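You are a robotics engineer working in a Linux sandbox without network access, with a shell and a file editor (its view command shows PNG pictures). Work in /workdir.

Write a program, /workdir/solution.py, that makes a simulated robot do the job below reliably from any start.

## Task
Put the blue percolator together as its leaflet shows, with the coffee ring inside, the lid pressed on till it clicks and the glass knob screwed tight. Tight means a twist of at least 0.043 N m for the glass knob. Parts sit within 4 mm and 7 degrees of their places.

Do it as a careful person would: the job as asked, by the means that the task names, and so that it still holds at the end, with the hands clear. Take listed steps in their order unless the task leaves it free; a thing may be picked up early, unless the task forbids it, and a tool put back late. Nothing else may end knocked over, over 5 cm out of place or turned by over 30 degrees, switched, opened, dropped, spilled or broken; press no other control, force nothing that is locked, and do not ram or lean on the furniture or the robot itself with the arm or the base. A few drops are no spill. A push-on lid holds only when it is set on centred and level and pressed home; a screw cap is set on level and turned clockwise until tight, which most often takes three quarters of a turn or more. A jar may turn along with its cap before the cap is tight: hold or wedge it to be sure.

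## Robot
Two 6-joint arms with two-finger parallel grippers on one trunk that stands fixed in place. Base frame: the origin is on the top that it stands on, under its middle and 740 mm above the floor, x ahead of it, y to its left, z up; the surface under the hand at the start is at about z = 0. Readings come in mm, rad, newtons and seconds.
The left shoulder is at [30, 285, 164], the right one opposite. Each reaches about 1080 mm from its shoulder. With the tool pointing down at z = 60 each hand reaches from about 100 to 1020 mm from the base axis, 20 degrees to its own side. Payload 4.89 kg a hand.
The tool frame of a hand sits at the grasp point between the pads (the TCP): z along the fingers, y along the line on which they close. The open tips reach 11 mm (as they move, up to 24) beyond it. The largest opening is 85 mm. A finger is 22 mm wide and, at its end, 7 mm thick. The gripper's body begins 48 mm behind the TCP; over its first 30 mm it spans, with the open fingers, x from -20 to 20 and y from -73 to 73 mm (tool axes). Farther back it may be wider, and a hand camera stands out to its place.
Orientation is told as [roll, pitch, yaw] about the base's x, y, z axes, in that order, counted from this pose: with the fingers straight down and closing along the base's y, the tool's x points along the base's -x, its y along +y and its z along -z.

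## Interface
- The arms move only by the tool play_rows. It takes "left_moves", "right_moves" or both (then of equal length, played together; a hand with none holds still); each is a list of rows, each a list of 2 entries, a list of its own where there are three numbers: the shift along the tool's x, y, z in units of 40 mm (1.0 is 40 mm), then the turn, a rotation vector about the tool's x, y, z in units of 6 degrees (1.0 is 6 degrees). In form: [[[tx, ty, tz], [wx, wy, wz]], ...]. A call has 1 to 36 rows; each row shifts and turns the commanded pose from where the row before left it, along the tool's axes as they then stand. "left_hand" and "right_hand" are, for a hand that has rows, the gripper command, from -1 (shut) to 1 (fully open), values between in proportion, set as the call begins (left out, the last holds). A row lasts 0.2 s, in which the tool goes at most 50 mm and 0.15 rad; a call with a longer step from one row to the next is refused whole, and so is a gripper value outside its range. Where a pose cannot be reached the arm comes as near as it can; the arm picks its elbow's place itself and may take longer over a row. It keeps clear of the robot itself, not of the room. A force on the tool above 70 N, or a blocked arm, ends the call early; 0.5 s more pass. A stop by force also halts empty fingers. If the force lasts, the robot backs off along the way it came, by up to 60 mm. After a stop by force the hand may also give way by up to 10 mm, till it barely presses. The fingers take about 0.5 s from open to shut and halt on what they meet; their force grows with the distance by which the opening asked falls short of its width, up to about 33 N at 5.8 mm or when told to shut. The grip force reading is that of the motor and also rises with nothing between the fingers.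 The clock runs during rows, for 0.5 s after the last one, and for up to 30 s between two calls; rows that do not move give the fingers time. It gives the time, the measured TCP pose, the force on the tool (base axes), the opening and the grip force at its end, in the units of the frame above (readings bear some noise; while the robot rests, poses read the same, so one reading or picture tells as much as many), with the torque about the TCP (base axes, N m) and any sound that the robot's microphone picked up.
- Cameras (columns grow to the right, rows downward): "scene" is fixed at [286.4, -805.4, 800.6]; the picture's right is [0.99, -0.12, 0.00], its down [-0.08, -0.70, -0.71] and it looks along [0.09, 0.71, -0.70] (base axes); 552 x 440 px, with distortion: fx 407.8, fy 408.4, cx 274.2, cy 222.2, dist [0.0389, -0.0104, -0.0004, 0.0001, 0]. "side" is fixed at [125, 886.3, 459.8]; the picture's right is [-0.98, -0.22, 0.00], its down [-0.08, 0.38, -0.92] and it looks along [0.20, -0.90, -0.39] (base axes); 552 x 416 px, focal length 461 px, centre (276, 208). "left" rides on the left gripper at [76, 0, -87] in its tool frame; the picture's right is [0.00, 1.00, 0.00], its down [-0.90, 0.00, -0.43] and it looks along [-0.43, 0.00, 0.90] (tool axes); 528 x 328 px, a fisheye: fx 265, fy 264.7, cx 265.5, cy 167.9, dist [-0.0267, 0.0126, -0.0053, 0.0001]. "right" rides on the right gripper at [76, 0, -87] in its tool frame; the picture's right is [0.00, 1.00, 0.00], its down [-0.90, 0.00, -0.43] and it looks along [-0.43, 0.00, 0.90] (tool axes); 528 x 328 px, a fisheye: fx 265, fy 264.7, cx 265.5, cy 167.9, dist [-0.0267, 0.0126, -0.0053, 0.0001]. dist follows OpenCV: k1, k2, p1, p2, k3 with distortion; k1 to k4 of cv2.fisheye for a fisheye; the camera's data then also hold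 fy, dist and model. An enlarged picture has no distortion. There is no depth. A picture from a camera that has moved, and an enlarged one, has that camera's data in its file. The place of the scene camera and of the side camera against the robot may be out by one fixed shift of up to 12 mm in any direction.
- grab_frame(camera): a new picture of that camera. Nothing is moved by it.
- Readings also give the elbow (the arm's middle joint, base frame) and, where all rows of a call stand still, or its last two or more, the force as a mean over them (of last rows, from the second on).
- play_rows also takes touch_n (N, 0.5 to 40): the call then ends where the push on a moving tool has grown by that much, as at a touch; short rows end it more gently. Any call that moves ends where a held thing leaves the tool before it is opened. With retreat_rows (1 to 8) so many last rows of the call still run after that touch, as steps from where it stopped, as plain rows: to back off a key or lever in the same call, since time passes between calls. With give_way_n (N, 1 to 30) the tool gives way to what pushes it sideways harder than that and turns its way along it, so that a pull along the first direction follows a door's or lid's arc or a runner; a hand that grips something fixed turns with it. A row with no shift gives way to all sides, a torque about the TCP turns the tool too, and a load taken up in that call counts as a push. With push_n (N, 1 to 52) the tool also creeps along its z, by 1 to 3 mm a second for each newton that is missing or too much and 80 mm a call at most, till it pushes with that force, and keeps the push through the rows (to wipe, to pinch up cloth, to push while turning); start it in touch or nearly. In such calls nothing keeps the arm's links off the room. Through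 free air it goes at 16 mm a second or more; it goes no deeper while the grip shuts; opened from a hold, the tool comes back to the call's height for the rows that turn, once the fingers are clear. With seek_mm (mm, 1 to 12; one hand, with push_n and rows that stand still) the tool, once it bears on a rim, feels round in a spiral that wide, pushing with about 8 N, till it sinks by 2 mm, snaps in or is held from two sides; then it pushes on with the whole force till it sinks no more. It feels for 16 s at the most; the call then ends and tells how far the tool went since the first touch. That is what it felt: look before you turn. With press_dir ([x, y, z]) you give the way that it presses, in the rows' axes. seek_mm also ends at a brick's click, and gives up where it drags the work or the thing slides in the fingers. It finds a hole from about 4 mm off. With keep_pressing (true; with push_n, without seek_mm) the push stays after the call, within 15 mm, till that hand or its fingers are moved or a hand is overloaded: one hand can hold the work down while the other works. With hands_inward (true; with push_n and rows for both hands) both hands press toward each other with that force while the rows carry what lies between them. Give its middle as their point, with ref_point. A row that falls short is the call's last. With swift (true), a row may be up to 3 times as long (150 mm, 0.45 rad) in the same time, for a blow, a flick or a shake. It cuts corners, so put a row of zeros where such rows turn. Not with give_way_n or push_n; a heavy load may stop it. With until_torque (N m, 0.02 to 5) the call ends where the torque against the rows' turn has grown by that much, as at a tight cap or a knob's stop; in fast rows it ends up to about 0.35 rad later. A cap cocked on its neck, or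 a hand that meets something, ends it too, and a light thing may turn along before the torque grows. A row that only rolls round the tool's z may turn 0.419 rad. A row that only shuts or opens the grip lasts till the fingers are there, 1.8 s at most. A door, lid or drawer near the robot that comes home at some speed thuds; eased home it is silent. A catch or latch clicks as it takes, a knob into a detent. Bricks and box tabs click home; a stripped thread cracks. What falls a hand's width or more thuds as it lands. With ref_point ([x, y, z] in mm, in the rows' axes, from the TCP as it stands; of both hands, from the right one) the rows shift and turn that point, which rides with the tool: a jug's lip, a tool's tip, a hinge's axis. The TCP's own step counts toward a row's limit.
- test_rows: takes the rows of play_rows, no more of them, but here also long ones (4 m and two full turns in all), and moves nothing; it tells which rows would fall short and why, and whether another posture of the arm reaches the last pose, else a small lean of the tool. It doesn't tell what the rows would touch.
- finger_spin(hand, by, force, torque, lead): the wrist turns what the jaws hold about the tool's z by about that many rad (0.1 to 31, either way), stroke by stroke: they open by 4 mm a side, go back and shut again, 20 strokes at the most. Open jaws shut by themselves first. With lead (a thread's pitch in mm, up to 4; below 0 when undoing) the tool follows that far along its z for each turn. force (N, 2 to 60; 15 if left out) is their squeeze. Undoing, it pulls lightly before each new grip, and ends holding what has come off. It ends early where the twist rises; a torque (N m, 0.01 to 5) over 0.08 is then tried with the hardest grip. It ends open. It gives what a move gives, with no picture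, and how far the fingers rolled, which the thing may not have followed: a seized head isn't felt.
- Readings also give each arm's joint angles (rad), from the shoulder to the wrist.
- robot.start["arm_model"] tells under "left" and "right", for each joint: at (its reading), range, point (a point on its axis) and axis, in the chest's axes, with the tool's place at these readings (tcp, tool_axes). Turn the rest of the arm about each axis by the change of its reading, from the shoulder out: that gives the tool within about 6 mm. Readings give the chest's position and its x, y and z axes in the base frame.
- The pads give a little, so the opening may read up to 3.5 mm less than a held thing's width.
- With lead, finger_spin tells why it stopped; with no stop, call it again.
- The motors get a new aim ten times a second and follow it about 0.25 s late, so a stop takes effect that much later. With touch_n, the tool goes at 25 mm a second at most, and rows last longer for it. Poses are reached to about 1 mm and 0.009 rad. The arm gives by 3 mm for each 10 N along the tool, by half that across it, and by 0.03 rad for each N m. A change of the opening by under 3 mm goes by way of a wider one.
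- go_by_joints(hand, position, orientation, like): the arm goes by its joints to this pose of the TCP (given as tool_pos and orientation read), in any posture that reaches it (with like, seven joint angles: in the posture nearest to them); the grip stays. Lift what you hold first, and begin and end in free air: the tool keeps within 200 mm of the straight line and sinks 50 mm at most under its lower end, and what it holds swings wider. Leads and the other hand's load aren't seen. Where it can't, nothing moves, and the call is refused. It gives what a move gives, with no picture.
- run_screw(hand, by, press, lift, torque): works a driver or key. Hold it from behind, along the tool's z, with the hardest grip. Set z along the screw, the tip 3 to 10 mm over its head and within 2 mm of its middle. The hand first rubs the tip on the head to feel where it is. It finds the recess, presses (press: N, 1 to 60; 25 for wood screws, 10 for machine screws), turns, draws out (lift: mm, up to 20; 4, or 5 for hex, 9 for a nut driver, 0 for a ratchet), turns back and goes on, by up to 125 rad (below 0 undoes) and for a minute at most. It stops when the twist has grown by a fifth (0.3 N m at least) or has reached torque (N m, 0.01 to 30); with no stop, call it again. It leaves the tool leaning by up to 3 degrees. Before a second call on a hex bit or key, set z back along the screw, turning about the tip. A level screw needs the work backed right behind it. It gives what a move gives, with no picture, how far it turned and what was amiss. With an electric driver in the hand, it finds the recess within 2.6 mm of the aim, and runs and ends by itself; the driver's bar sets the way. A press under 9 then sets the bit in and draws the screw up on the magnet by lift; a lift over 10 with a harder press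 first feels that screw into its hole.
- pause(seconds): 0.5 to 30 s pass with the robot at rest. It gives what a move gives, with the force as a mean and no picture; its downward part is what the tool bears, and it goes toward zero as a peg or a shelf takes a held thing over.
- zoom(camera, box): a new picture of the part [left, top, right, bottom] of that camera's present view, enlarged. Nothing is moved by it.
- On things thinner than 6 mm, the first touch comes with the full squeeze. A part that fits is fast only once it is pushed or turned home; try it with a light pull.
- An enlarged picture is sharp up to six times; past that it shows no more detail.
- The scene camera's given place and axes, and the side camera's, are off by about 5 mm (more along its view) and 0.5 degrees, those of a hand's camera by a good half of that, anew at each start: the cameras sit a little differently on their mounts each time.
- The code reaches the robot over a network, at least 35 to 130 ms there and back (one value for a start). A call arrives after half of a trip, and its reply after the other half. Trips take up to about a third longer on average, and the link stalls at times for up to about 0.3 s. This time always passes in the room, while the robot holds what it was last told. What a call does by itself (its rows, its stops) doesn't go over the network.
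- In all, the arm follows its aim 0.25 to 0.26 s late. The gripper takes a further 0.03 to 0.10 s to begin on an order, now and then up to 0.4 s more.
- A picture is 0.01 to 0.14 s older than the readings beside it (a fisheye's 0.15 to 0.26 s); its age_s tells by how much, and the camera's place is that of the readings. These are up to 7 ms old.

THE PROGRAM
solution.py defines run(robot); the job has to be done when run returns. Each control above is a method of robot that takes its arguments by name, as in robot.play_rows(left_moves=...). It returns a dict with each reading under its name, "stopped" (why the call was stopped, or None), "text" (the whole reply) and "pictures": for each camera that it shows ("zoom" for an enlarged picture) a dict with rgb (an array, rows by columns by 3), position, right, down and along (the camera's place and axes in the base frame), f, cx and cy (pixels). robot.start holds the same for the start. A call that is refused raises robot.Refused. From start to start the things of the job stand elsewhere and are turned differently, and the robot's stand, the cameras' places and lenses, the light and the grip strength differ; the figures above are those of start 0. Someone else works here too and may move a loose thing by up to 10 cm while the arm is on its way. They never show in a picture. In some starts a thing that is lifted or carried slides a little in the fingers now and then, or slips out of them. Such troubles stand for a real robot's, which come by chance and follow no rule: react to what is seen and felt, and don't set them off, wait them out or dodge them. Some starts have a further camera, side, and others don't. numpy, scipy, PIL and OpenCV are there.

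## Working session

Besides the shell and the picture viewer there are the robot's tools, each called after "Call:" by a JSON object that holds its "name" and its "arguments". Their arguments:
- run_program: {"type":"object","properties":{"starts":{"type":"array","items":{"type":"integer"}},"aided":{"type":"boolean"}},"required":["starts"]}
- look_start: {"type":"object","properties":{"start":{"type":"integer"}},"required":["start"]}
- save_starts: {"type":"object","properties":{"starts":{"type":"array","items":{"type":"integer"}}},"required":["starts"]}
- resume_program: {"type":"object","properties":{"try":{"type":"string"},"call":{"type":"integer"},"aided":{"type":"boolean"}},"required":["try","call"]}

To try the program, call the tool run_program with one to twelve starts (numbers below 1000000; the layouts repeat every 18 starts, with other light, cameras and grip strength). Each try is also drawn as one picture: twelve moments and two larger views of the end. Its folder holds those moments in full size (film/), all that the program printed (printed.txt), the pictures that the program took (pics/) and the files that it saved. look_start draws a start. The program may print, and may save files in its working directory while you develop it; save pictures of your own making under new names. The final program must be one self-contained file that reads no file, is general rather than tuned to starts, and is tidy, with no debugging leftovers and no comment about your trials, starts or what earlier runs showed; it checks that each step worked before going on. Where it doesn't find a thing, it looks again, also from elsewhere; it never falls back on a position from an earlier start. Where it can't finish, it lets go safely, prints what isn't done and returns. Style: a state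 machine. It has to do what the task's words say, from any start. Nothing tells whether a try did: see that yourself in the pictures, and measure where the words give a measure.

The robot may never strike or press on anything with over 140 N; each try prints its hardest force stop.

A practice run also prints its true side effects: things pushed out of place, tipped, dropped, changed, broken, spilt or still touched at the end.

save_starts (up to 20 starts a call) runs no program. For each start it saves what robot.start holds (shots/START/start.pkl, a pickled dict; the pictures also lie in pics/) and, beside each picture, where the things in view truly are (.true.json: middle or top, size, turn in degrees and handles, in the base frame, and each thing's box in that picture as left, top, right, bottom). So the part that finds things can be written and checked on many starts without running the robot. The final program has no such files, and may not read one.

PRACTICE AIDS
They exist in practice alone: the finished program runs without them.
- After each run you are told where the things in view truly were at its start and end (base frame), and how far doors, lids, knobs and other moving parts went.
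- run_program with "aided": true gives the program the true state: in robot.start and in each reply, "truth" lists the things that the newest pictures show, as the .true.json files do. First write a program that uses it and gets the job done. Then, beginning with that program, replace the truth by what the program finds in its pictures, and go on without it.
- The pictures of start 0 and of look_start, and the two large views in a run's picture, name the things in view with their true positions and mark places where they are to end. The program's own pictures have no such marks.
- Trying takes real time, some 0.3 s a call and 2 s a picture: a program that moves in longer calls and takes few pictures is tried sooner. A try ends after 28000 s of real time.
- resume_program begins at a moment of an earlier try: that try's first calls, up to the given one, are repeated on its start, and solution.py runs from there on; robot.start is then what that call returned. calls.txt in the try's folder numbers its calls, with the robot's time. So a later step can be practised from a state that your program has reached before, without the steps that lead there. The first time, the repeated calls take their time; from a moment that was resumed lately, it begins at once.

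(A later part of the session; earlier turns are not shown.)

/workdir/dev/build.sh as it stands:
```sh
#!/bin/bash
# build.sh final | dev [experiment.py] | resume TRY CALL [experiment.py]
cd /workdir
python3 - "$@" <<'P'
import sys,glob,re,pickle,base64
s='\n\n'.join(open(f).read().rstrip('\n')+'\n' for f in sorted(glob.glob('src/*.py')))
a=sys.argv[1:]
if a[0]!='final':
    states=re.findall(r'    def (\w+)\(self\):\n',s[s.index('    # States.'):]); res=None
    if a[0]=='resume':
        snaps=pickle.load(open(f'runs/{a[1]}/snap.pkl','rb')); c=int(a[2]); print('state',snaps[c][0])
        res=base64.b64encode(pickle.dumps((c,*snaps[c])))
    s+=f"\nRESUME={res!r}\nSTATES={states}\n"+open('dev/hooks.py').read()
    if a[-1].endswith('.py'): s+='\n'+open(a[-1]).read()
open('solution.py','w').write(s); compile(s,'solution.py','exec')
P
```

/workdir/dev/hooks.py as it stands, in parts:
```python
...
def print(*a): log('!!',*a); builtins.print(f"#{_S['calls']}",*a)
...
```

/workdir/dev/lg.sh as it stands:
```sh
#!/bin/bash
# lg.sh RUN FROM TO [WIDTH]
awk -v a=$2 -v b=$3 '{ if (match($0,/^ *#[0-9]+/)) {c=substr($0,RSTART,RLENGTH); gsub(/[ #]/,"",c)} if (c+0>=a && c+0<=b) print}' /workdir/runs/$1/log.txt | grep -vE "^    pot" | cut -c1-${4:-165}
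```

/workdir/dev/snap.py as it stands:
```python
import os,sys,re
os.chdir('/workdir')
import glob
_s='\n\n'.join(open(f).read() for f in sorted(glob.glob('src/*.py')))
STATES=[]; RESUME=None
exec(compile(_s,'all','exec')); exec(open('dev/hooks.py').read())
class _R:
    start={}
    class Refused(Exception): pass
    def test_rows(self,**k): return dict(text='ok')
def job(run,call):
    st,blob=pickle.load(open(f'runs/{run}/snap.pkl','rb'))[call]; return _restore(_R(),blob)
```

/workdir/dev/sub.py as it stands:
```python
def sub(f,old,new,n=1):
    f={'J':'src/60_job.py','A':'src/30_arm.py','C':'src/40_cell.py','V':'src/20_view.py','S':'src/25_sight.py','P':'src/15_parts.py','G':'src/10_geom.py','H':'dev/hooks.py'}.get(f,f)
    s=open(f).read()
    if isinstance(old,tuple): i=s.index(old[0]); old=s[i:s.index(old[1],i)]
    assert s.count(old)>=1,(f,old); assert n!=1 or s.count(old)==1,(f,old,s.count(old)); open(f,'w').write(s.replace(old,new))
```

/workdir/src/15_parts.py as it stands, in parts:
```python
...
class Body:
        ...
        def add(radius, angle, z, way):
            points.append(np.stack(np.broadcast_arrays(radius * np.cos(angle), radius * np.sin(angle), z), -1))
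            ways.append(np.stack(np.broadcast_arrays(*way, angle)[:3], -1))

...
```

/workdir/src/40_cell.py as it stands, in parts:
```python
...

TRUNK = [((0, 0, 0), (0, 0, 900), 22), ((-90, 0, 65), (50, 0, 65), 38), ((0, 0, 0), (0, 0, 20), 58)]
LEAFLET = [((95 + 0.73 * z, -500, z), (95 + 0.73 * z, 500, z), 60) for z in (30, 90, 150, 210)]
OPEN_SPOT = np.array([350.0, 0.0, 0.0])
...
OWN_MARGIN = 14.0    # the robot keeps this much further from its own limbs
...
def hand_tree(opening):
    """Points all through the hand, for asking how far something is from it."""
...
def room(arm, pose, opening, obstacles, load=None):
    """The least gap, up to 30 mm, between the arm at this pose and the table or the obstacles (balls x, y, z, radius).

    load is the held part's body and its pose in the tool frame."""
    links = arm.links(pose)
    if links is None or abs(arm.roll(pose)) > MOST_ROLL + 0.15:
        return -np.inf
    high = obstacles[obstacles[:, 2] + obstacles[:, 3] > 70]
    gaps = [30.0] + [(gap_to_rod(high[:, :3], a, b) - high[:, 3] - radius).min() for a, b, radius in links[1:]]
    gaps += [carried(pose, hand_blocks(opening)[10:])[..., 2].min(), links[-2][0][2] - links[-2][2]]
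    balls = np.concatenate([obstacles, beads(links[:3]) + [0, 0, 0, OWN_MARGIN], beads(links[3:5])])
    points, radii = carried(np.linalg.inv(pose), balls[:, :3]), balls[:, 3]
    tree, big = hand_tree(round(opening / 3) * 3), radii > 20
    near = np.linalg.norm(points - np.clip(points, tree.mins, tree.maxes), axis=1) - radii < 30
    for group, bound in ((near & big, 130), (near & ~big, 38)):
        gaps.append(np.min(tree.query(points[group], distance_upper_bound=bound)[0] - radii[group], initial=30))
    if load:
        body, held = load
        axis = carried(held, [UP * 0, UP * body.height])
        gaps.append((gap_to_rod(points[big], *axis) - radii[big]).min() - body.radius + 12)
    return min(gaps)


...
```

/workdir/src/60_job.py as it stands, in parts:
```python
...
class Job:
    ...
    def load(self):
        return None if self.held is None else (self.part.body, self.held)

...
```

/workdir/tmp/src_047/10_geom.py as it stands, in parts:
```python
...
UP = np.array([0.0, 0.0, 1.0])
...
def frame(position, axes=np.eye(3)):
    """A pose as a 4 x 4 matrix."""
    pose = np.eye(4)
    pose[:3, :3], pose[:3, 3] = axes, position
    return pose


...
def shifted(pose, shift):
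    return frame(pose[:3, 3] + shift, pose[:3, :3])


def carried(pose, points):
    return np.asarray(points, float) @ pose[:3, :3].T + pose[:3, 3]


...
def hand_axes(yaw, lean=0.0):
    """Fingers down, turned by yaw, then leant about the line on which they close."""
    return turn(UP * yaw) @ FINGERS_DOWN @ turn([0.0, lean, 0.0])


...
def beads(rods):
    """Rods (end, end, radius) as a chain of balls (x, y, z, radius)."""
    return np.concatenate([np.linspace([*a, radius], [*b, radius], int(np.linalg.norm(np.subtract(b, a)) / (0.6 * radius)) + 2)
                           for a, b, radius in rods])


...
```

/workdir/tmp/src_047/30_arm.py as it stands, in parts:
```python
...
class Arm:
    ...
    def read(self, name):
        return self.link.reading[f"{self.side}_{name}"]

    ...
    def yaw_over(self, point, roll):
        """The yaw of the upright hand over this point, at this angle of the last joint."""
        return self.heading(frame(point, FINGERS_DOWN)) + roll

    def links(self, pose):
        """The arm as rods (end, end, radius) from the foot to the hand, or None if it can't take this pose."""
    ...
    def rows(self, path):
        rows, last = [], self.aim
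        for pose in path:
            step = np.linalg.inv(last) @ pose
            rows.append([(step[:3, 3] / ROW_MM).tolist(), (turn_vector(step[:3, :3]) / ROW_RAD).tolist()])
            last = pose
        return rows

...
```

View /workdir/tmp/m.png

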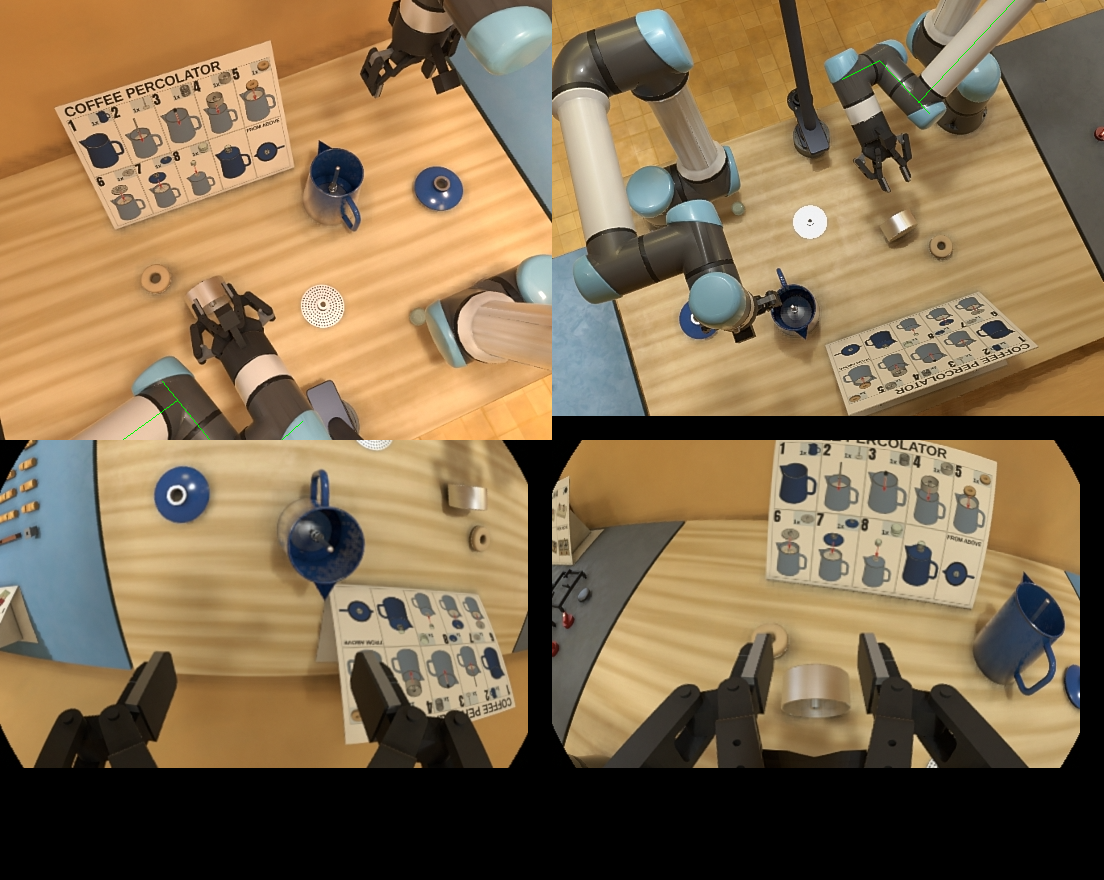

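```bash
cd /workdir; cat > dev/t64.py <<'E'
exec(open('dev/snap.py').read())
np.set_printoptions(suppress=True,precision=2,linewidth=160)
j=job('048_start72',208); arms={a.side:a for a in j.cell.arms}
def gap(a,pose,w):
    L=a.links(pose)
    if L is None: return np.nan
    b=beads([L[5]]); return (hand_tree(round(w/3)*3).query(carried(np.linalg.inv(pose),b[:,:3]))[0]-b[:,3]).min()
out=[]
for f in sorted(glob.glob('runs/*/rec.pkl')):
    for r in pickle.load(open(f,'rb')):
        if 'side' in r: out.append((gap(arms[r['side']],r['tool'],85),gap(arms[r['side']],r['tool'],min(85,r['opening'])),f[5:-8],r['state'],r['part']))
out=[o for o in out if o[0]==o[0]]; out.sort(); builtins.print(len(out))
seen=set()
for o in out:
    if (o[2],o[4]) in seen: continue
    seen.add((o[2],o[4])); builtins.print(round(o[0]),round(o[1]),*o[2:])
    if len(seen)>14: break
a=arms['left']
for lean in (0,10,20,30,40,50,60,-20,-40,-53):
    builtins.print(lean,[round(g) if g==g else None for g in (gap(a,frame([400,100,200],hand_axes(a.yaw_over([400,100,200],r),np.radians(lean))),85) for r in np.arange(-2.75,2.8,0.4))])
E
python3 dev/t64.py
```

```text
5781
4 4 036_start54 any glass knob
5 5 034_start54 any glass knob
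15 15 036_start59 approach glass knob
17 17 038_start60 approach glass knob
22 22 038_start56 approach spring
22 22 036_start54 any spring
28 28 038_start56 any glass knob
37 37 036_start59 any spring
38 38 038_start64 approach glass knob
41 41 039_start64 any spring
43 43 036_start56 approach pump stem
44 44 036_start54 approach pump stem
44 44 047_start78 any coffee ring
45 45 034_start62 any glass knob
47 47 043_start81 find glass knob
0 [60, 57, 59, 63, 59, 57, 63, 66, 59, 57, 60, 62, 58, 58]
10 [58, 57, 61, 57, 55, 58, 64, 66, 61, 57, 59, 63, 59, 57]
20 [56, 54, 54, 49, 52, 58, 64, 66, 63, 58, 58, 63, 60, 57]
30 [53, 51, 43, 41, 46, 60, 65, 66, 64, 59, 57, 62, 62, 57]
40 [48, 45, 32, 21, 34, 55, 65, 66, 64, 60, 57, 60, 62, 57]
50 [43, 37, 23, 4, 24, 51, 63, 66, 65, 62, 58, 58, 63, 57]
60 [39, 20, 15, -10, 19, 50, 61, 66, 66, 64, 60, 57, 63, 57]
-20 [63, 58, 57, 62, 61, 57, 62, 65, 55, 55, 53, 49, 53, 59]
-40 [65, 61, 57, 59, 63, 57, 61, 64, 47, 45, 31, 38, 51, 61]
-53 [66, 63, 59, 57, 63, 57, 62, 64, 39, 31, 20, 31, 48, 58]
```

```bash
cd /workdir; python3 - <<'E'
import pickle
s=pickle.load(open('shots/0/start.pkl','rb')); print(s['arm_model']['left']['range'],s['arm_model']['right']['range'])
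E
cat > dev/e_x.py <<'E'
def before(j,state):
    a,b=j.cell.arms; a.aim=a.pose; R=j.link.robot
    for d in ([0,0,30],[30,0,0],[30,0,30],[0,30,30],[-30,0,0],[0,-30,0]):
        builtins.print(d,R.test_rows(left_moves=a.rows([shifted(a.aim,np.array(d,float))]))['text'][:260].replace('\n',' '))
    builtins.print(R.play_rows(left_moves=a.rows([shifted(a.aim,UP*30)]))['text'][:400])
    return 'end'
E
dev/build.sh resume 048_start79 174 dev/e_x.py
```

```text
[[-2.96706, 2.96706], [-1.65806, 1.95477], [0.0, 0.0], [0.03491, 2.86234], [-1.15192, 4.76475], [-2.96706, 2.96706], [-3.05433, 3.05433]] [[-2.96706, 2.96706], [-1.65806, 1.95477], [0.0, 0.0], [0.03491, 2.86234], [-1.15192, 4.76475], [-2.96706, 2.96706], [-3.05433, 3.05433]]
state recover
```

Call:
{"name": "resume_program", "arguments": {"try": "048_start79", "call": 174, "aided": true}}

```text
start 79: the program ran to its end; ended at 276 s after 7 calls; force stops 0; side effects: none; picture: runs/050_start79/film.png
truly, at the start (base frame, mm): enamel percolator pot middle [306.0, -114.0, 73.0], turned -9.0 degrees; pump stem middle [104.0, 106.0, 80.0], turned -99.0 degrees; basket spring middle [312.0, 0.0, 8.0], turned 58.0 degrees; coffee basket middle [93.0, 248.0, 23.0], turned -105.0 degrees; coffee filter ring middle [279.0, 83.0, 13.0], turned 138.0 degrees; spreader plate middle [-22.0, -243.0, 9.0], turned -54.0 degrees; percolator lid middle [218.0, -448.0, 18.0], turned -63.0 degrees; glass knob middle [200.0, -289.0, 18.0], turned -99.0 degrees; percolator leaflet middle [534.0, -101.0, 133.0], turned -87.0 degrees
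truly, at the end (base frame, mm): enamel percolator pot middle [306.0, -114.0, 73.0], turned -9.0 degrees; pump stem middle [291.0, -112.0, 84.0], turned -95.0 degrees; basket spring middle [291.0, -112.0, 77.0], turned 34.0 degrees; coffee basket middle [-114.0, 264.0, 23.0], turned -78.0 degrees; coffee filter ring middle [279.0, 83.0, 13.0], turned 138.0 degrees; spreader plate middle [-22.0, -243.0, 9.0], turned -54.0 degrees; percolator lid middle [218.0, -448.0, 18.0], turned -63.0 degrees; glass knob middle [200.0, -289.0, 18.0], turned -99.0 degrees; short log middle [208.0, -850.0, 10.0], turned -91.0 degrees; short log middle [152.0, -850.0, 10.0], turned -89.0 degrees
[0, 0, 30] left hand would fall short: row 1 (row 1: the arm would meet the robot's body; short by 30.0 mm and 0.0 rad; no clear posture reaches the last pose from here; it does with the tool turned by [0.122, -0.209, -0.105] rad about the base axes)
[30, 0, 0] left hand would fall short: row 1 (row 1: the arm would meet the robot's body; short by 30.0 mm and 0.0 rad; no clear posture reaches the last pose from here; it does with the tool turned by [0.122, -0.209, -0.105] rad about the base axes)
[30, 0, 30] left hand would fall short: row 1 (row 1: the arm would meet the robot's body; short by 43.0 mm and 0.0 rad; no clear posture reaches the last pose from here; it does with the tool turned by [0.122, -0.209, -0.105] rad about the base axes)
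[0, 30, 30] every row is in reach
[-30, 0, 0] every row is in reach
[0, -30, 0] left hand would fall short: row 1 (row 1: the arm would meet the robot's body; short by 30.0 mm and 0.0 rad; no clear posture reaches the last pose from here; it does with the tool turned by [0.122, -0.209, -0.105] rad about the base axes)
t: 275.6
left_tool_pos: [-146.3, 225.2, 227.5]
left_orientation: [-0.958, 0.204, 2.588]
left_ft_force: [0.5, -0.1, -0.2]
left_torque: [0.0, -0.02, 0.01]
left_gripper_width: 65.0
left_grasp_force: 0.1
left_joint angles: [2.054, 0.098, 0.0, 1.843, 0.977, 1.745, -1.443]
left_elbow: [34.0, 385.8, 588.2]
left hand out of reach, approached as far as the arm can: row 1 (row 1: the arm would meet the robo
sounds  calls 174 pics 0 real 2
```

```bash
cd /workdir; dev/lg.sh 048_start75 144 170 200;  dev/lg.sh 048_start75 205 215 200; cat > tmp/ed.py <<'E'
exec(open('dev/sub.py').read())
sub('C','''    balls = np.concatenate([obstacles, beads(links[:3]) + [0, 0, 0, OWN_MARGIN], beads(links[3:5])])
''','''    own = [(a, b, radius + times * OWN_MARGIN) for (a, b, radius), times in zip(links, (1, 1, 1, 0, 0, 2))]
    balls = np.concatenate([obstacles, beads(own)])
''')
sub('C','''((0, 0, 0), (0, 0, 20), 58)]
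''','''((0, 0, 0), (0, 0, 20), 58),
         ((-270, 0, 0), (-270, 0, 700), 90)]
''')
E
python3 tmp/ed.py
```

```text
   #144 any basket {0: 0.05, 90: 0.57} -> ([501.6, -69.8, 44.0], 90, 113) true [500.0, -70.0, 44.0] 90 23.0
!! basket, find: it has tumbled
#144 t=238 recover basket
#146 t=243 choose basket
    left lean 0 roll 1.0
#148 t=247 find basket
   #149 any basket {90: 0.63, 0: 0.05} -> ([501.4, -69.3, 44.0], 90, 113) true [500.0, -70.0, 44.0] 90 23.0
#149 t=247 inspect basket
   #152 any basket {90: 0.54, 0: 0.08} -> ([501.7, -69.8, 44.0], 90, 113) true [500.0, -70.0, 44.0] 90 23.0
#154 t=257 approach basket
   #156 p=[503.4, -68.6, 122.4] F=[-0.2, 0.5, 0.2] Tz=0.0 w=65.2 None 
   #157 fit basket q=0.56 moved=[-0.3, -0.1, 0.0] tilt=90.0 err=[10.0, -20.0, 56.0] true tilt 90
#159 t=266 grasp basket
   #160 p=[501.9, -68.6, 87.1] F=[-0.1, 0.7, -0.1] Tz=-0.01 w=65.2 None 
#164 t=273 put_back basket
   #167 p=[491.6, -102.4, 55.0] F=[0.0, 0.1, 0.1] Tz=-0.02 w=0.0 row 10 (left hand): TOUCH 
!! basket, put_back: it slipped out of the fingers
#167 t=282 recover basket
#169 t=287 choose basket
    left lean -20 roll -0.5
   #205 fit basket q=0.61 moved=[-0.1, 0.1, 0.0] tilt=0.0 err=[1.2, -0.2, 0.0] true tilt 0
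#206 t=357 grasp basket
   #207 p=[494.3, -6.9, 51.1] F=[0.0, -0.7, 0.1] Tz=0.02 w=34.2 None 
#210 t=363 carry basket
   OFF pot [257.5 -24.5] -88.0 p stem[0.5, 1.5] spring[0.5, 1.5]
!!   holds it, true tilt 0 after 3 setbacks
   #213 p=[493.0, -6.2, 233.0] F=[0.1, 0.5, -0.3] Tz=0.03 w=0.0 row 7 (left hand): the held thing left the tool; the commanded pose is now the measured one 
!! basket, carry: it slipped out of the fingers
#213 t=365 recover basket
#215 t=368 choose basket
#215 t=368 survey basket
    basket [494. -14.] [[408.0, -258.0], [494.0, -14.0], [486.0, -14.0], [497.0, -11.0]] true [495. -13.   0.] tilt 0 
    coffee ring [ 72. 216.] 1 true [ 72. 216.   0.] tilt 0 
    spreader plate [ 410. -278.] 1 true [ 410. -277.    0.] tilt 0 
    lid [ 194. -250.] 1 true [ 194. -249.    0.] tilt 0 
    glass knob [ 360. -134.] 1 true [ 360. -134.    0.] tilt 0 
```

```bash
cd /workdir; dev/build.sh dev
```

```text
(no output)
```

Call:
{"name": "run_program", "arguments": {"starts": [85,87,91,92,93,94,95,96,97,98,99], "aided": true}}

```text
start 85: the program ran to its end; ended at 567 s after 365 calls; force stops 0; side effects: none; picture: runs/051_start85/film.png
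truly, at the start (base frame, mm): enamel percolator pot middle [420.0, 25.0, 73.0], turned -92.0 degrees; pump stem middle [121.0, -3.0, 80.0], turned 112.0 degrees; basket spring middle [116.0, 160.0, 8.0], turned -39.0 degrees; coffee basket middle [364.0, 232.0, 23.0], turned 43.0 degrees; coffee filter ring middle [251.0, 372.0, 13.0], turned 132.0 degrees; spreader plate middle [258.0, -11.0, 9.0], turned 74.0 degrees; percolator lid middle [398.0, -273.0, 18.0], turned -116.0 degrees; glass knob middle [198.0, -191.0, 18.0], turned 167.0 degrees; percolator leaflet middle [599.0, 25.0, 133.0], turned -90.0 degrees
truly, at the end (base frame, mm): enamel percolator pot middle [423.0, 23.0, 73.0], turned -101.0 degrees; pump stem middle [426.0, 37.0, 84.0], turned 132.0 degrees; basket spring middle [425.0, 36.0, 77.0], turned -43.0 degrees; coffee basket middle [426.0, 36.0, 107.0], turned 5.0 degrees; coffee filter ring middle [427.0, 36.0, 101.0], turned 69.0 degrees; spreader plate middle [426.0, 36.0, 139.0], turned 75.0 degrees; percolator lid middle [426.0, 36.0, 155.0], turned -91.0 degrees; glass knob middle [426.0, 36.0, 184.0], turned 172.0 degrees; percolator leaflet middle [599.0, 25.0, 133.0], turned -90.0 degrees; burner cap middle [390.0, 810.0, 8.0], turned -90.0 degrees; red knob middle [305.0, 810.0, 14.0], turned -40.0 degrees; small grate middle [390.0, 940.0, 21.0], turned -88.0 degrees; red knob middle [220.0, 810.0, 14.0], turned -155.0 degrees; small grate middle [220.0, 940.0, 21.0], turned -92.0 degrees
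#112 basket, approach: it isn't where it was
sounds snap calls 365 pics 70 real 1134

start 87: the program ran to its end; ended at 517 s after 336 calls; force stops 0; side effects: none; picture: runs/051_start87/film.png
truly, at the start (base frame, mm): enamel percolator pot middle [313.0, -24.0, 73.0], turned -58.0 degrees; pump stem middle [135.0, 133.0, 80.0], turned 0.0 degrees; basket spring middle [283.0, 339.0, 8.0], turned -62.0 degrees; coffee basket middle [264.0, 241.0, 23.0], turned 41.0 degrees; coffee filter ring middle [390.0, 288.0, 13.0], turned -54.0 degrees; spreader plate middle [115.0, -127.0, 9.0], turned 27.0 degrees; percolator lid middle [206.0, -369.0, 18.0], turned -178.0 degrees; glass knob middle [313.0, -287.0, 18.0], turned 27.0 degrees; percolator leaflet middle [577.0, 49.0, 133.0], turned -90.0 degrees
truly, at the end (base frame, mm): enamel percolator pot middle [314.0, -23.0, 73.0], turned -61.0 degrees; pump stem middle [308.0, -10.0, 84.0], turned -4.0 degrees; basket spring middle [307.0, -10.0, 77.0], turned -138.0 degrees; coffee basket middle [307.0, -11.0, 107.0], turned 7.0 degrees; coffee filter ring middle [308.0, -12.0, 101.0], turned -99.0 degrees; spreader plate middle [307.0, -11.0, 139.0], turned 54.0 degrees; percolator lid middle [307.0, -11.0, 155.0], turned -137.0 degrees; glass knob middle [307.0, -11.0, 184.0], turned 69.0 degrees; percolator leaflet middle [577.0, 49.0, 133.0], turned -90.0 degrees; burner cap middle [390.0, 810.0, 8.0], turned -90.0 degrees; red knob middle [305.0, 810.0, 14.0], turned -40.0 degrees; small grate middle [390.0, 940.0, 21.0], turned -88.0 degrees; red knob middle [220.0, 810.0, 14.0], turned -155.0 degrees; small grate middle [220.0, 940.0, 21.0], turned -92.0 degrees
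sounds snap calls 336 pics 65 real 1106

start 91: the program ran to its end; ended at 576 s after 367 calls; force stops 0; side effects: none; picture: runs/051_start91/film.png
truly, at the start (base frame, mm): enamel percolator pot middle [375.0, 129.0, 73.0], turned 113.0 degrees; pump stem middle [249.0, 395.0, 80.0], turned -64.0 degrees; basket spring middle [188.0, 131.0, 8.0], turned 122.0 degrees; coffee basket middle [493.0, 464.0, 23.0], turned 51.0 degrees; coffee filter ring middle [147.0, 244.0, 13.0], turned 51.0 degrees; spreader plate middle [143.0, -244.0, 9.0], turned -98.0 degrees; percolator lid middle [414.0, -300.0, 18.0], turned -23.0 degrees; glass knob middle [325.0, -66.0, 18.0], turned 165.0 degrees; percolator leaflet middle [640.0, 121.0, 133.0], turned -93.0 degrees
truly, at the end (base frame, mm): enamel percolator pot middle [378.0, 135.0, 73.0], turned 104.0 degrees; pump stem middle [381.0, 122.0, 84.0], turned -128.0 degrees; basket spring middle [380.0, 123.0, 77.0], turned 105.0 degrees; coffee basket middle [381.0, 122.0, 107.0], turned -2.0 degrees; coffee filter ring middle [382.0, 122.0, 101.0], turned 46.0 degrees; spreader plate middle [382.0, 122.0, 139.0], turned -91.0 degrees; percolator lid middle [382.0, 121.0, 155.0], turned 21.0 degrees; glass knob middle [382.0, 121.0, 184.0], turned 171.0 degrees; percolator leaflet middle [640.0, 121.0, 133.0], turned -93.0 degrees; red knob middle [355.0, 860.0, 14.0], turned -40.0 degrees; red knob middle [270.0, 860.0, 14.0], turned -155.0 degrees; burner cap middle [440.0, 860.0, 8.0], turned -90.0 degrees; small grate middle [440.0, 990.0, 21.0], turned -88.0 degrees; small grate middle [270.0, 990.0, 21.0], turned -92.0 degrees
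#85 spring, approach: it isn't where it was
sounds snap calls 367 pics 71 real 1130

start 92: the program ran to its end; ended at 545 s after 354 calls; force stops 0; side effects: none; picture: runs/051_start92/film.png
truly, at the start (base frame, mm): enamel percolator pot middle [271.0, -50.0, 73.0], turned 162.0 degrees; pump stem middle [247.0, 361.0, 80.0], turned -48.0 degrees; basket spring middle [201.0, 181.0, 8.0], turned -125.0 degrees; coffee basket middle [387.0, 326.0, 23.0], turned 77.0 degrees; coffee filter ring middle [382.0, 151.0, 13.0], turned 12.0 degrees; spreader plate middle [228.0, -311.0, 9.0], turned 111.0 degrees; percolator lid middle [323.0, -491.0, 18.0], turned 167.0 degrees; glass knob middle [431.0, -86.0, 18.0], turned -20.0 degrees; percolator leaflet middle [630.0, 30.0, 133.0], turned -94.0 degrees
truly, at the end (base frame, mm): enamel percolator pot middle [271.0, -50.0, 73.0], turned 158.0 degrees; pump stem middle [285.0, -55.0, 84.0], turned -90.0 degrees; basket spring middle [284.0, -55.0, 77.0], turned -151.0 degrees; coffee basket middle [285.0, -56.0, 107.0], turned 13.0 degrees; coffee filter ring middle [284.0, -56.0, 101.0], turned -23.0 degrees; spreader plate middle [285.0, -56.0, 139.0], turned 154.0 degrees; percolator lid middle [284.0, -55.0, 155.0], turned -107.0 degrees; glass knob middle [284.0, -55.0, 184.0], turned -4.0 degrees; small grate middle [440.0, 890.0, 21.0], turned -88.0 degrees; small grate middle [270.0, 890.0, 21.0], turned -92.0 degrees; red knob middle [355.0, 760.0, 14.0], turned -40.0 degrees; burner cap middle [440.0, 760.0, 8.0], turned -90.0 degrees; red knob middle [270.0, 760.0, 14.0], turned -155.0 degrees; percolator leaflet middle [630.0, 30.0, 133.0], turned -94.0 degrees
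#49 pump stem, approach: it isn't where it was
sounds snap calls 354 pics 70 real 1078

start 93: the program ran to its end; ended at 578 s after 384 calls; force stops 0; side effects: none; picture: runs/051_start93/film.png
truly, at the start (base frame, mm): enamel percolator pot middle [257.0, -40.0, 73.0], turned -88.0 degrees; pump stem middle [474.0, 356.0, 80.0], turned -22.0 degrees; basket spring middle [244.0, 89.0, 8.0], turned -62.0 degrees; coffee basket middle [422.0, 170.0, 23.0], turned -31.0 degrees; coffee filter ring middle [72.0, 216.0, 13.0], turned 100.0 degrees; spreader plate middle [410.0, -277.0, 9.0], turned -107.0 degrees; percolator lid middle [194.0, -249.0, 18.0], turned -90.0 degrees; glass knob middle [360.0, -134.0, 18.0], turned -79.0 degrees; percolator leaflet middle [640.0, -18.0, 133.0], turned -89.0 degrees
truly, at the end (base frame, mm): enamel percolator pot middle [255.0, -41.0, 73.0], turned -97.0 degrees; pump stem middle [258.0, -26.0, 84.0], turned -88.0 degrees; basket spring middle [258.0, -27.0, 77.0], turned -75.0 degrees; coffee basket middle [258.0, -27.0, 107.0], turned -77.0 degrees; coffee filter ring middle [258.0, -27.0, 101.0], turned 74.0 degrees; spreader plate middle [258.0, -27.0, 139.0], turned -76.0 degrees; percolator lid middle [257.0, -27.0, 155.0], turned -63.0 degrees; glass knob middle [257.0, -27.0, 184.0], turned -75.0 degrees; small grate middle [440.0, 890.0, 21.0], turned -88.0 degrees; small grate middle [270.0, 890.0, 21.0], turned -92.0 degrees; red knob middle [355.0, 760.0, 14.0], turned -40.0 degrees; burner cap middle [440.0, 760.0, 8.0], turned -90.0 degrees; red knob middle [270.0, 760.0, 14.0], turned -155.0 degrees; percolator leaflet middle [640.0, -18.0, 133.0], turned -89.0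 degrees
#117 basket, approach: it isn't where it was
#232 spreader plate, insert: it stopped 30 mm from its seat
sounds snap calls 384 pics 73 real 1282

start 94: the program ran to its end; ended at 510 s after 334 calls; force stops 0; side effects: none; picture: runs/051_start94/film.png
truly, at the start (base frame, mm): enamel percolator pot middle [169.0, -66.0, 73.0], turned -13.0 degrees; pump stem middle [224.0, 128.0, 80.0], turned -48.0 degrees; basket spring middle [394.0, 254.0, 8.0], turned -121.0 degrees; coffee basket middle [252.0, 303.0, 23.0], turned 28.0 degrees; coffee filter ring middle [343.0, 80.0, 13.0], turned -128.0 degrees; spreader plate middle [199.0, -273.0, 9.0], turned -6.0 degrees; percolator lid middle [336.0, -298.0, 18.0], turned -79.0 degrees; glass knob middle [320.0, -107.0, 18.0], turned 57.0 degrees; percolator leaflet middle [599.0, -25.0, 133.0], turned -90.0 degrees
truly, at the end (base frame, mm): enamel percolator pot middle [169.0, -67.0, 73.0], turned -14.0 degrees; pump stem middle [155.0, -63.0, 84.0], turned -75.0 degrees; basket spring middle [156.0, -63.0, 77.0], turned -178.0 degrees; coffee basket middle [155.0, -64.0, 107.0], turned -53.0 degrees; coffee filter ring middle [154.0, -64.0, 101.0], turned -153.0 degrees; spreader plate middle [155.0, -64.0, 139.0], turned 22.0 degrees; percolator lid middle [155.0, -64.0, 155.0], turned -16.0 degrees; glass knob middle [155.0, -64.0, 184.0], turned 86.0 degrees; small grate middle [390.0, 890.0, 21.0], turned -88.0 degrees; burner cap middle [390.0, 760.0, 8.0], turned -90.0 degrees; red knob middle [305.0, 760.0, 14.0], turned -40.0 degrees; small grate middle [220.0, 890.0, 21.0], turned -92.0 degrees; red knob middle [220.0, 760.0, 14.0], turned -155.0 degrees
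sounds snap calls 334 pics 65 real 1047

start 95: the program ran to its end; ended at 477 s after 313 calls; force stops 0; side effects: none; picture: runs/051_start95/film.png
truly, at the start (base frame, mm): enamel percolator pot middle [300.0, -12.0, 73.0], turned -94.0 degrees; pump stem middle [131.0, 80.0, 80.0], turned 89.0 degrees; basket spring middle [159.0, -14.0, 8.0], turned 40.0 degrees; coffee basket middle [422.0, 217.0, 23.0], turned -43.0 degrees; coffee filter ring middle [231.0, 250.0, 13.0], turned -44.0 degrees; spreader plate middle [435.0, 0.0, 9.0], turned 97.0 degrees; percolator lid middle [340.0, -202.0, 18.0], turned 114.0 degrees; glass knob middle [158.0, -145.0, 18.0], turned -158.0 degrees; percolator leaflet middle [599.0, 25.0, 133.0], turned -90.0 degrees
truly, at the end (base frame, mm): enamel percolator pot middle [300.0, -10.0, 73.0], turned -97.0 degrees; pump stem middle [302.0, 3.0, 84.0], turned 91.0 degrees; basket spring middle [302.0, 3.0, 77.0], turned 54.0 degrees; coffee basket middle [302.0, 4.0, 107.0], turned -74.0 degrees; coffee filter ring middle [304.0, 4.0, 101.0], turned -107.0 degrees; spreader plate middle [302.0, 3.0, 139.0], turned 79.0 degrees; percolator lid middle [302.0, 4.0, 155.0], turned 126.0 degrees; glass knob middle [302.0, 4.0, 184.0], turned -131.0 degrees; percolator leaflet middle [599.0, 25.0, 133.0], turned -90.0 degrees; short log middle [258.0, -800.0, 10.0], turned -91.0 degrees; short log middle [202.0, -800.0, 10.0], turned -89.0 degrees; long log middle [258.0, -950.0, 10.0], turned -91.0 degrees; long log middle [202.0, -950.0, 10.0], turned -89.0 degrees; short log middle [146.0, -800.0, 10.0], turned -92.0 degrees
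sounds snap calls 313 pics 61 real 1017

start 96: the program ran to its end; ended at 520 s after 316 calls; force stops 0; side effects: none; picture: runs/051_start96/film.png
truly, at the start (base frame, mm): enamel percolator pot middle [200.0, -130.0, 73.0], turned 6.0 degrees; pump stem middle [323.0, 170.0, 80.0], turned -87.0 degrees; basket spring middle [195.0, 199.0, 8.0], turned 25.0 degrees; coffee basket middle [450.0, 130.0, 23.0], turned -162.0 degrees; coffee filter ring middle [356.0, 279.0, 13.0], turned -170.0 degrees; spreader plate middle [179.0, 98.0, 9.0], turned 65.0 degrees; percolator lid middle [455.0, -248.0, 18.0], turned -53.0 degrees; glass knob middle [325.0, 38.0, 18.0], turned -65.0 degrees; percolator leaflet middle [649.0, 75.0, 133.0], turned -90.0 degrees
truly, at the end (base frame, mm): enamel percolator pot middle [200.0, -127.0, 73.0], turned 3.0 degrees; pump stem middle [186.0, -128.0, 84.0], turned -137.0 degrees; basket spring middle [186.0, -127.0, 77.0], turned -16.0 degrees; coffee basket middle [186.0, -128.0, 107.0], turned 141.0 degrees; coffee filter ring middle [187.0, -128.0, 101.0], turned 145.0 degrees; spreader plate middle [185.0, -127.0, 139.0], turned 48.0 degrees; percolator lid middle [186.0, -127.0, 155.0], turned -27.0 degrees; glass knob middle [186.0, -127.0, 184.0], turned -69.0 degrees; red knob middle [355.0, 860.0, 14.0], turned -40.0 degrees; burner cap middle [440.0, 860.0, 8.0], turned -90.0 degrees; red knob middle [270.0, 860.0, 14.0], turned -155.0 degrees; small grate middle [440.0, 990.0, 21.0], turned -88.0 degrees; small grate middle [270.0, 990.0, 21.0], turned -92.0 degrees
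sounds snap calls 316 pics 66 real 1102

start 97: the program ran to its end; ended at 587 s after 375 calls; force stops 0; side effects: none; picture: runs/051_start97/film.png
truly, at the start (base frame, mm): enamel percolator pot middle [306.0, -114.0, 73.0], turned -9.0 degrees; pump stem middle [104.0, 106.0, 80.0], turned -99.0 degrees; basket spring middle [312.0, 0.0, 8.0], turned 58.0 degrees; coffee basket middle [93.0, 248.0, 23.0], turned -105.0 degrees; coffee filter ring middle [279.0, 83.0, 13.0], turned 138.0 degrees; spreader plate middle [-22.0, -243.0, 9.0], turned -54.0 degrees; percolator lid middle [218.0, -448.0, 18.0], turned -63.0 degrees; glass knob middle [200.0, -289.0, 18.0], turned -99.0 degrees; percolator leaflet middle [534.0, -101.0, 133.0], turned -87.0 degrees
truly, at the end (base frame, mm): enamel percolator pot middle [307.0, -124.0, 73.0], turned -15.0 degrees; pump stem middle [294.0, -120.0, 84.0], turned -106.0 degrees; basket spring middle [293.0, -120.0, 77.0], turned 28.0 degrees; coffee basket middle [294.0, -121.0, 107.0], turned -149.0 degrees; coffee filter ring middle [294.0, -120.0, 101.0], turned 95.0 degrees; spreader plate middle [294.0, -121.0, 139.0], turned -31.0 degrees; percolator lid middle [294.0, -120.0, 155.0], turned 10.0 degrees; glass knob middle [294.0, -120.0, 184.0], turned -72.0 degrees; percolator leaflet middle [534.0, -101.0, 133.0], turned -87.0 degrees; small grate middle [340.0, 890.0, 21.0], turned -88.0 degrees; burner cap middle [340.0, 760.0, 8.0], turned -90.0 degrees; red knob middle [255.0, 760.0, 14.0], turned -40.0 degrees; small grate middle [170.0, 890.0, 21.0], turned -92.0 degrees; red knob middle [170.0, 760.0, 14.0], turned -155.0 degrees
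sounds snap calls 375 pics 65 real 1169

start 98: the program ran to its end; ended at 560 s after 350 calls; force stops 0; side effects: none; picture: runs/051_start98/film.png
truly, at the start (base frame, mm): enamel percolator pot middle [262.0, 26.0, 73.0], turned -85.0 degrees; pump stem middle [95.0, 177.0, 80.0], turned 66.0 degrees; basket spring middle [424.0, 221.0, 8.0], turned -157.0 degrees; coffee basket middle [410.0, 123.0, 23.0], turned 90.0 degrees; coffee filter ring middle [266.0, 299.0, 13.0], turned 114.0 degrees; spreader plate middle [263.0, -298.0, 9.0], turned 114.0 degrees; percolator lid middle [425.0, -341.0, 18.0], turned -51.0 degrees; glass knob middle [335.0, -475.0, 18.0], turned -164.0 degrees; percolator leaflet middle [648.0, -11.0, 133.0], turned -90.0 degrees
truly, at the end (base frame, mm): enamel percolator pot middle [261.0, 24.0, 73.0], turned -88.0 degrees; pump stem middle [260.0, 38.0, 84.0], turned 63.0 degrees; basket spring middle [260.0, 38.0, 77.0], turned 162.0 degrees; coffee basket middle [260.0, 38.0, 107.0], turned 68.0 degrees; coffee filter ring middle [259.0, 37.0, 101.0], turned 64.0 degrees; spreader plate middle [260.0, 38.0, 139.0], turned 171.0 degrees; percolator lid middle [260.0, 38.0, 155.0], turned 10.0 degrees; glass knob middle [260.0, 38.0, 184.0], turned -77.0 degrees; small grate middle [440.0, 890.0, 21.0], turned -88.0 degrees; small grate middle [270.0, 890.0, 21.0], turned -92.0 degrees; red knob middle [355.0, 760.0, 14.0], turned -40.0 degrees; red knob middle [270.0, 760.0, 14.0], turned -155.0 degrees; burner cap middle [440.0, 760.0, 8.0], turned -90.0 degrees
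#216 lid, approach: it isn't where it was
sounds snap calls 350 pics 70 real 1123

start 99: the program ran to its end; ended at 558 s after 374 calls; force stops 0; side effects: none; picture: runs/051_start99/film.png
truly, at the start (base frame, mm): enamel percolator pot middle [252.0, -135.0, 73.0], turned 170.0 degrees; pump stem middle [269.0, 63.0, 80.0], turned 34.0 degrees; basket spring middle [188.0, 276.0, 8.0], turned 97.0 degrees; coffee basket middle [420.0, 53.0, 23.0], turned -90.0 degrees; coffee filter ring middle [346.0, 221.0, 13.0], turned -165.0 degrees; spreader plate middle [32.0, -169.0, 9.0], turned 68.0 degrees; percolator lid middle [331.0, -297.0, 18.0], turned -166.0 degrees; glass knob middle [194.0, -428.0, 18.0], turned 7.0 degrees; percolator leaflet middle [584.0, -97.0, 133.0], turned -92.0 degrees
truly, at the end (base frame, mm): enamel percolator pot middle [252.0, -138.0, 73.0], turned 167.0 degrees; pump stem middle [264.0, -142.0, 84.0], turned 16.0 degrees; basket spring middle [264.0, -142.0, 77.0], turned 115.0 degrees; coffee basket middle [264.0, -141.0, 107.0], turned -124.0 degrees; coffee filter ring middle [264.0, -140.0, 101.0], turned 148.0 degrees; spreader plate middle [263.0, -141.0, 139.0], turned 36.0 degrees; percolator lid middle [265.0, -141.0, 155.0], turned -138.0 degrees; glass knob middle [265.0, -141.0, 184.0], turned 50.0 degrees; small grate middle [390.0, 840.0, 21.0], turned -88.0 degrees; percolator leaflet middle [584.0, -97.0, 133.0], turned -92.0 degrees; small grate middle [220.0, 840.0, 21.0], turned -92.0 degrees; red knob middle [305.0, 710.0, 14.0], turned -40.0 degrees; burner cap middle [390.0, 710.0, 8.0], turned -90.0 degrees; red knob middle [220.0, 710.0, 14.0], turned -155.0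 degrees
#92 spring, grasp: the arm fell short
sounds snap calls 374 pics 67 real 1111
```

```bash
cd /workdir; dev/lg.sh 051_start93 218 250 170 | grep -v OFF; echo; dev/lg.sh 051_start99 70 100 150; for s in 85 87 91 92 93 94 95 96 97 98 99; do echo -n "$s: "; grep -E "torque|turned" runs/051_start$s/log.txt | grep -oE "Tz=[-0-9.]+|turned [0-9.]+" | tr '\n' ' '; echo; done
```

```text
#223 t=324 carry spreader plate
   #226 fit pot q=0.90 moved=[0.2, -0.4, 0.0] tilt=0.0 err=[-0.1, -0.1, 0.0] true tilt 0
   #226 fit basket q=0.90 moved=[0.2, -0.2, 0.0] tilt=0.0 err=[-0.1, -1.4, 0.0] true tilt 0
#226 t=328 align spreader plate
   #228 fit spreader plate in hand q=0.73 moved=[0.1, -1.0, 0.9] tilt=0.2 err=[1.0, -0.7, -0.2] true tilt 0
   #229 fit pot q=0.68 moved=[0.5, 0.8, 0.0] tilt=0.0 err=[0.4, 0.6, 0.0] true tilt 0
#231 t=333 insert spreader plate
   #232 p=[257.5, -24.3, 187.6] F=[0.1, -0.6, 0.2] Tz=-0.02 w=20.4 row 4 (right hand): TOUCH 
!! spreader plate, insert: it stopped 30 mm from its seat
#232 t=335 recover spreader plate
#233 t=336 carry spreader plate
   #236 fit pot q=0.89 moved=[-0.1, 0.2, 0.0] tilt=0.0 err=[-0.2, 0.1, 0.0] true tilt 0
   #236 fit basket q=0.91 moved=[-0.5, 0.0, 0.0] tilt=0.0 err=[0.3, -1.2, 0.0] true tilt 0
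#236 t=339 align spreader plate
   #238 fit spreader plate in hand q=0.74 moved=[-0.3, -0.4, 0.3] tilt=0.2 err=[0.1, -1.0, -0.7] true tilt 0
   #239 fit pot q=0.69 moved=[0.4, 0.2, 0.0] tilt=0.0 err=[0.2, 0.4, 0.0] true tilt 0
#246 t=348 insert spreader plate
   #247 p=[256.4, -25.7, 171.7] F=[-1.0, 0.6, -1.4] Tz=-0.01 w=20.4 None 
   #250 p=[258.1, -25.1, 157.2] F=[-0.4, 0.7, 1.0] Tz=0.02 w=20.4 row 11 (right hand): TOUCH 

   #71 p=[265.7, -138.8, 131.7] F=[0.4, 0.4, 0.0] Tz=-0.01 w=7.7 row 12 (left hand): TOUCH 
#73 t=106 verify pump stem
   OFF pot [ 265.3 -137.3] 170.0 p stem[1.7, -1.7]
   #75 fit pump stem q=0.80 moved=[0.4, -1.5, 0.0] tilt=0.0 err=[-1.0, -0.5, 0.0] true tilt 0
#75 t=107 advance pump stem
#75 t=107 choose spring
    left lean 10 roll -0.8
#77 t=112 find spring
   #78 fit spring q=0.60 moved=[-5.4, 1.7, 0.0] tilt=0.0 err=[-1.4, -0.3, 0.0] true tilt 0
#78 t=112 approach spring
   #80 p=[187.7, 276.0, 58.6] F=[0.7, 0.4, 0.0] Tz=-0.01 w=39.2 None 
   #81 fit spring q=0.61 moved=[0.7, -0.1, 0.0] tilt=0.0 err=[-0.6, -0.4, 0.0] true tilt 0
#84 t=124 grasp spring
   #85 p=[188.2, 275.2, 34.1] F=[0.0, 0.1, -0.1] Tz=0.03 w=39.2 None 
!! spring, grasp: the arm fell short
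#92 t=131 recover spring
#94 t=137 choose spring
   test_rows: left hand would fall short: row 10 (row 10: the arm would meet the robot's body; short by 4.0 mm and 0.0 rad; no clear p
    left lean 20 roll -0.3
#97 t=140 find spring
   #98 any spring {0: 0.69, 90: 0.19} -> ([186.8, 275.5, 7.8], 0, 0) true [188.0, 276.0, 8.0] 0 97.0
#98 t=140 approach spring
   #100 p=[191.2, 274.5, 55.4] F=[-0.3, 0.2, 0.4] Tz=-0.01 w=38.9 None 
85: Tz=-0.05 Tz=-0.05 turned 12.71 
87: Tz=-0.05 Tz=0.01 turned 12.64 
91: Tz=-0.03 Tz=-0.02 turned 12.71 
92: Tz=-0.05 Tz=-0.04 turned 12.61 
93: Tz=-0.06 Tz=-0.04 turned 12.63 
94: Tz=-0.02 Tz=-0.06 turned 12.59 
95: Tz=-0.04 Tz=-0.04 turned 12.62 
96: Tz=-0.05 Tz=0.03 turned 12.65 
97: Tz=-0.08 Tz=-0.05 turned 12.63 
98: Tz=-0.03 Tz=-0.03 turned 12.6 
99: Tz=-0.02 Tz=-0.05 turned 12.85 
```

```bash
cd /workdir; dev/build.sh final; cp solution.py tmp/final_052.py; cp -r src tmp/src_052; wc -l solution.py; awk 'length>130{print FILENAME": "FNR": "length}' solution.py; python3 -m pyflakes solution.py 2>&1 | head; python3 - <<'E'
import re,ast
s=open('/workdir/solution.py').read(); t=ast.parse(s)
names=[n.name for n in ast.walk(t) if isinstance(n,(ast.FunctionDef,ast.ClassDef))]+[n.id for n in ast.walk(t) if isinstance(n,ast.Name) and n.id.isupper()]+[a.asname or a.name for n in ast.walk(t) if isinstance(n,(ast.Import,ast.ImportFrom)) for a in n.names]
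print([n for n in set(names) if len(re.findall(r'\b'+n+r'\b',s))<2])
for f in ast.walk(t):
    if isinstance(f,ast.FunctionDef):
        st={n.id for n in ast.walk(f) if isinstance(n,ast.Name) and isinstance(n.ctx,ast.Store)}|{a.arg for a in f.args.args}
        ld={n.id for n in ast.walk(f) if isinstance(n,ast.Name) and isinstance(n.ctx,ast.Load)}
        if st-ld-{'_','self'}: print(f.name,st-ld)
print(re.findall(r'truth|open\(|pickle|imwrite',s))
E
```

```text
1564 solution.py
python3.13: No module named pyflakes
[]
['open(']
```

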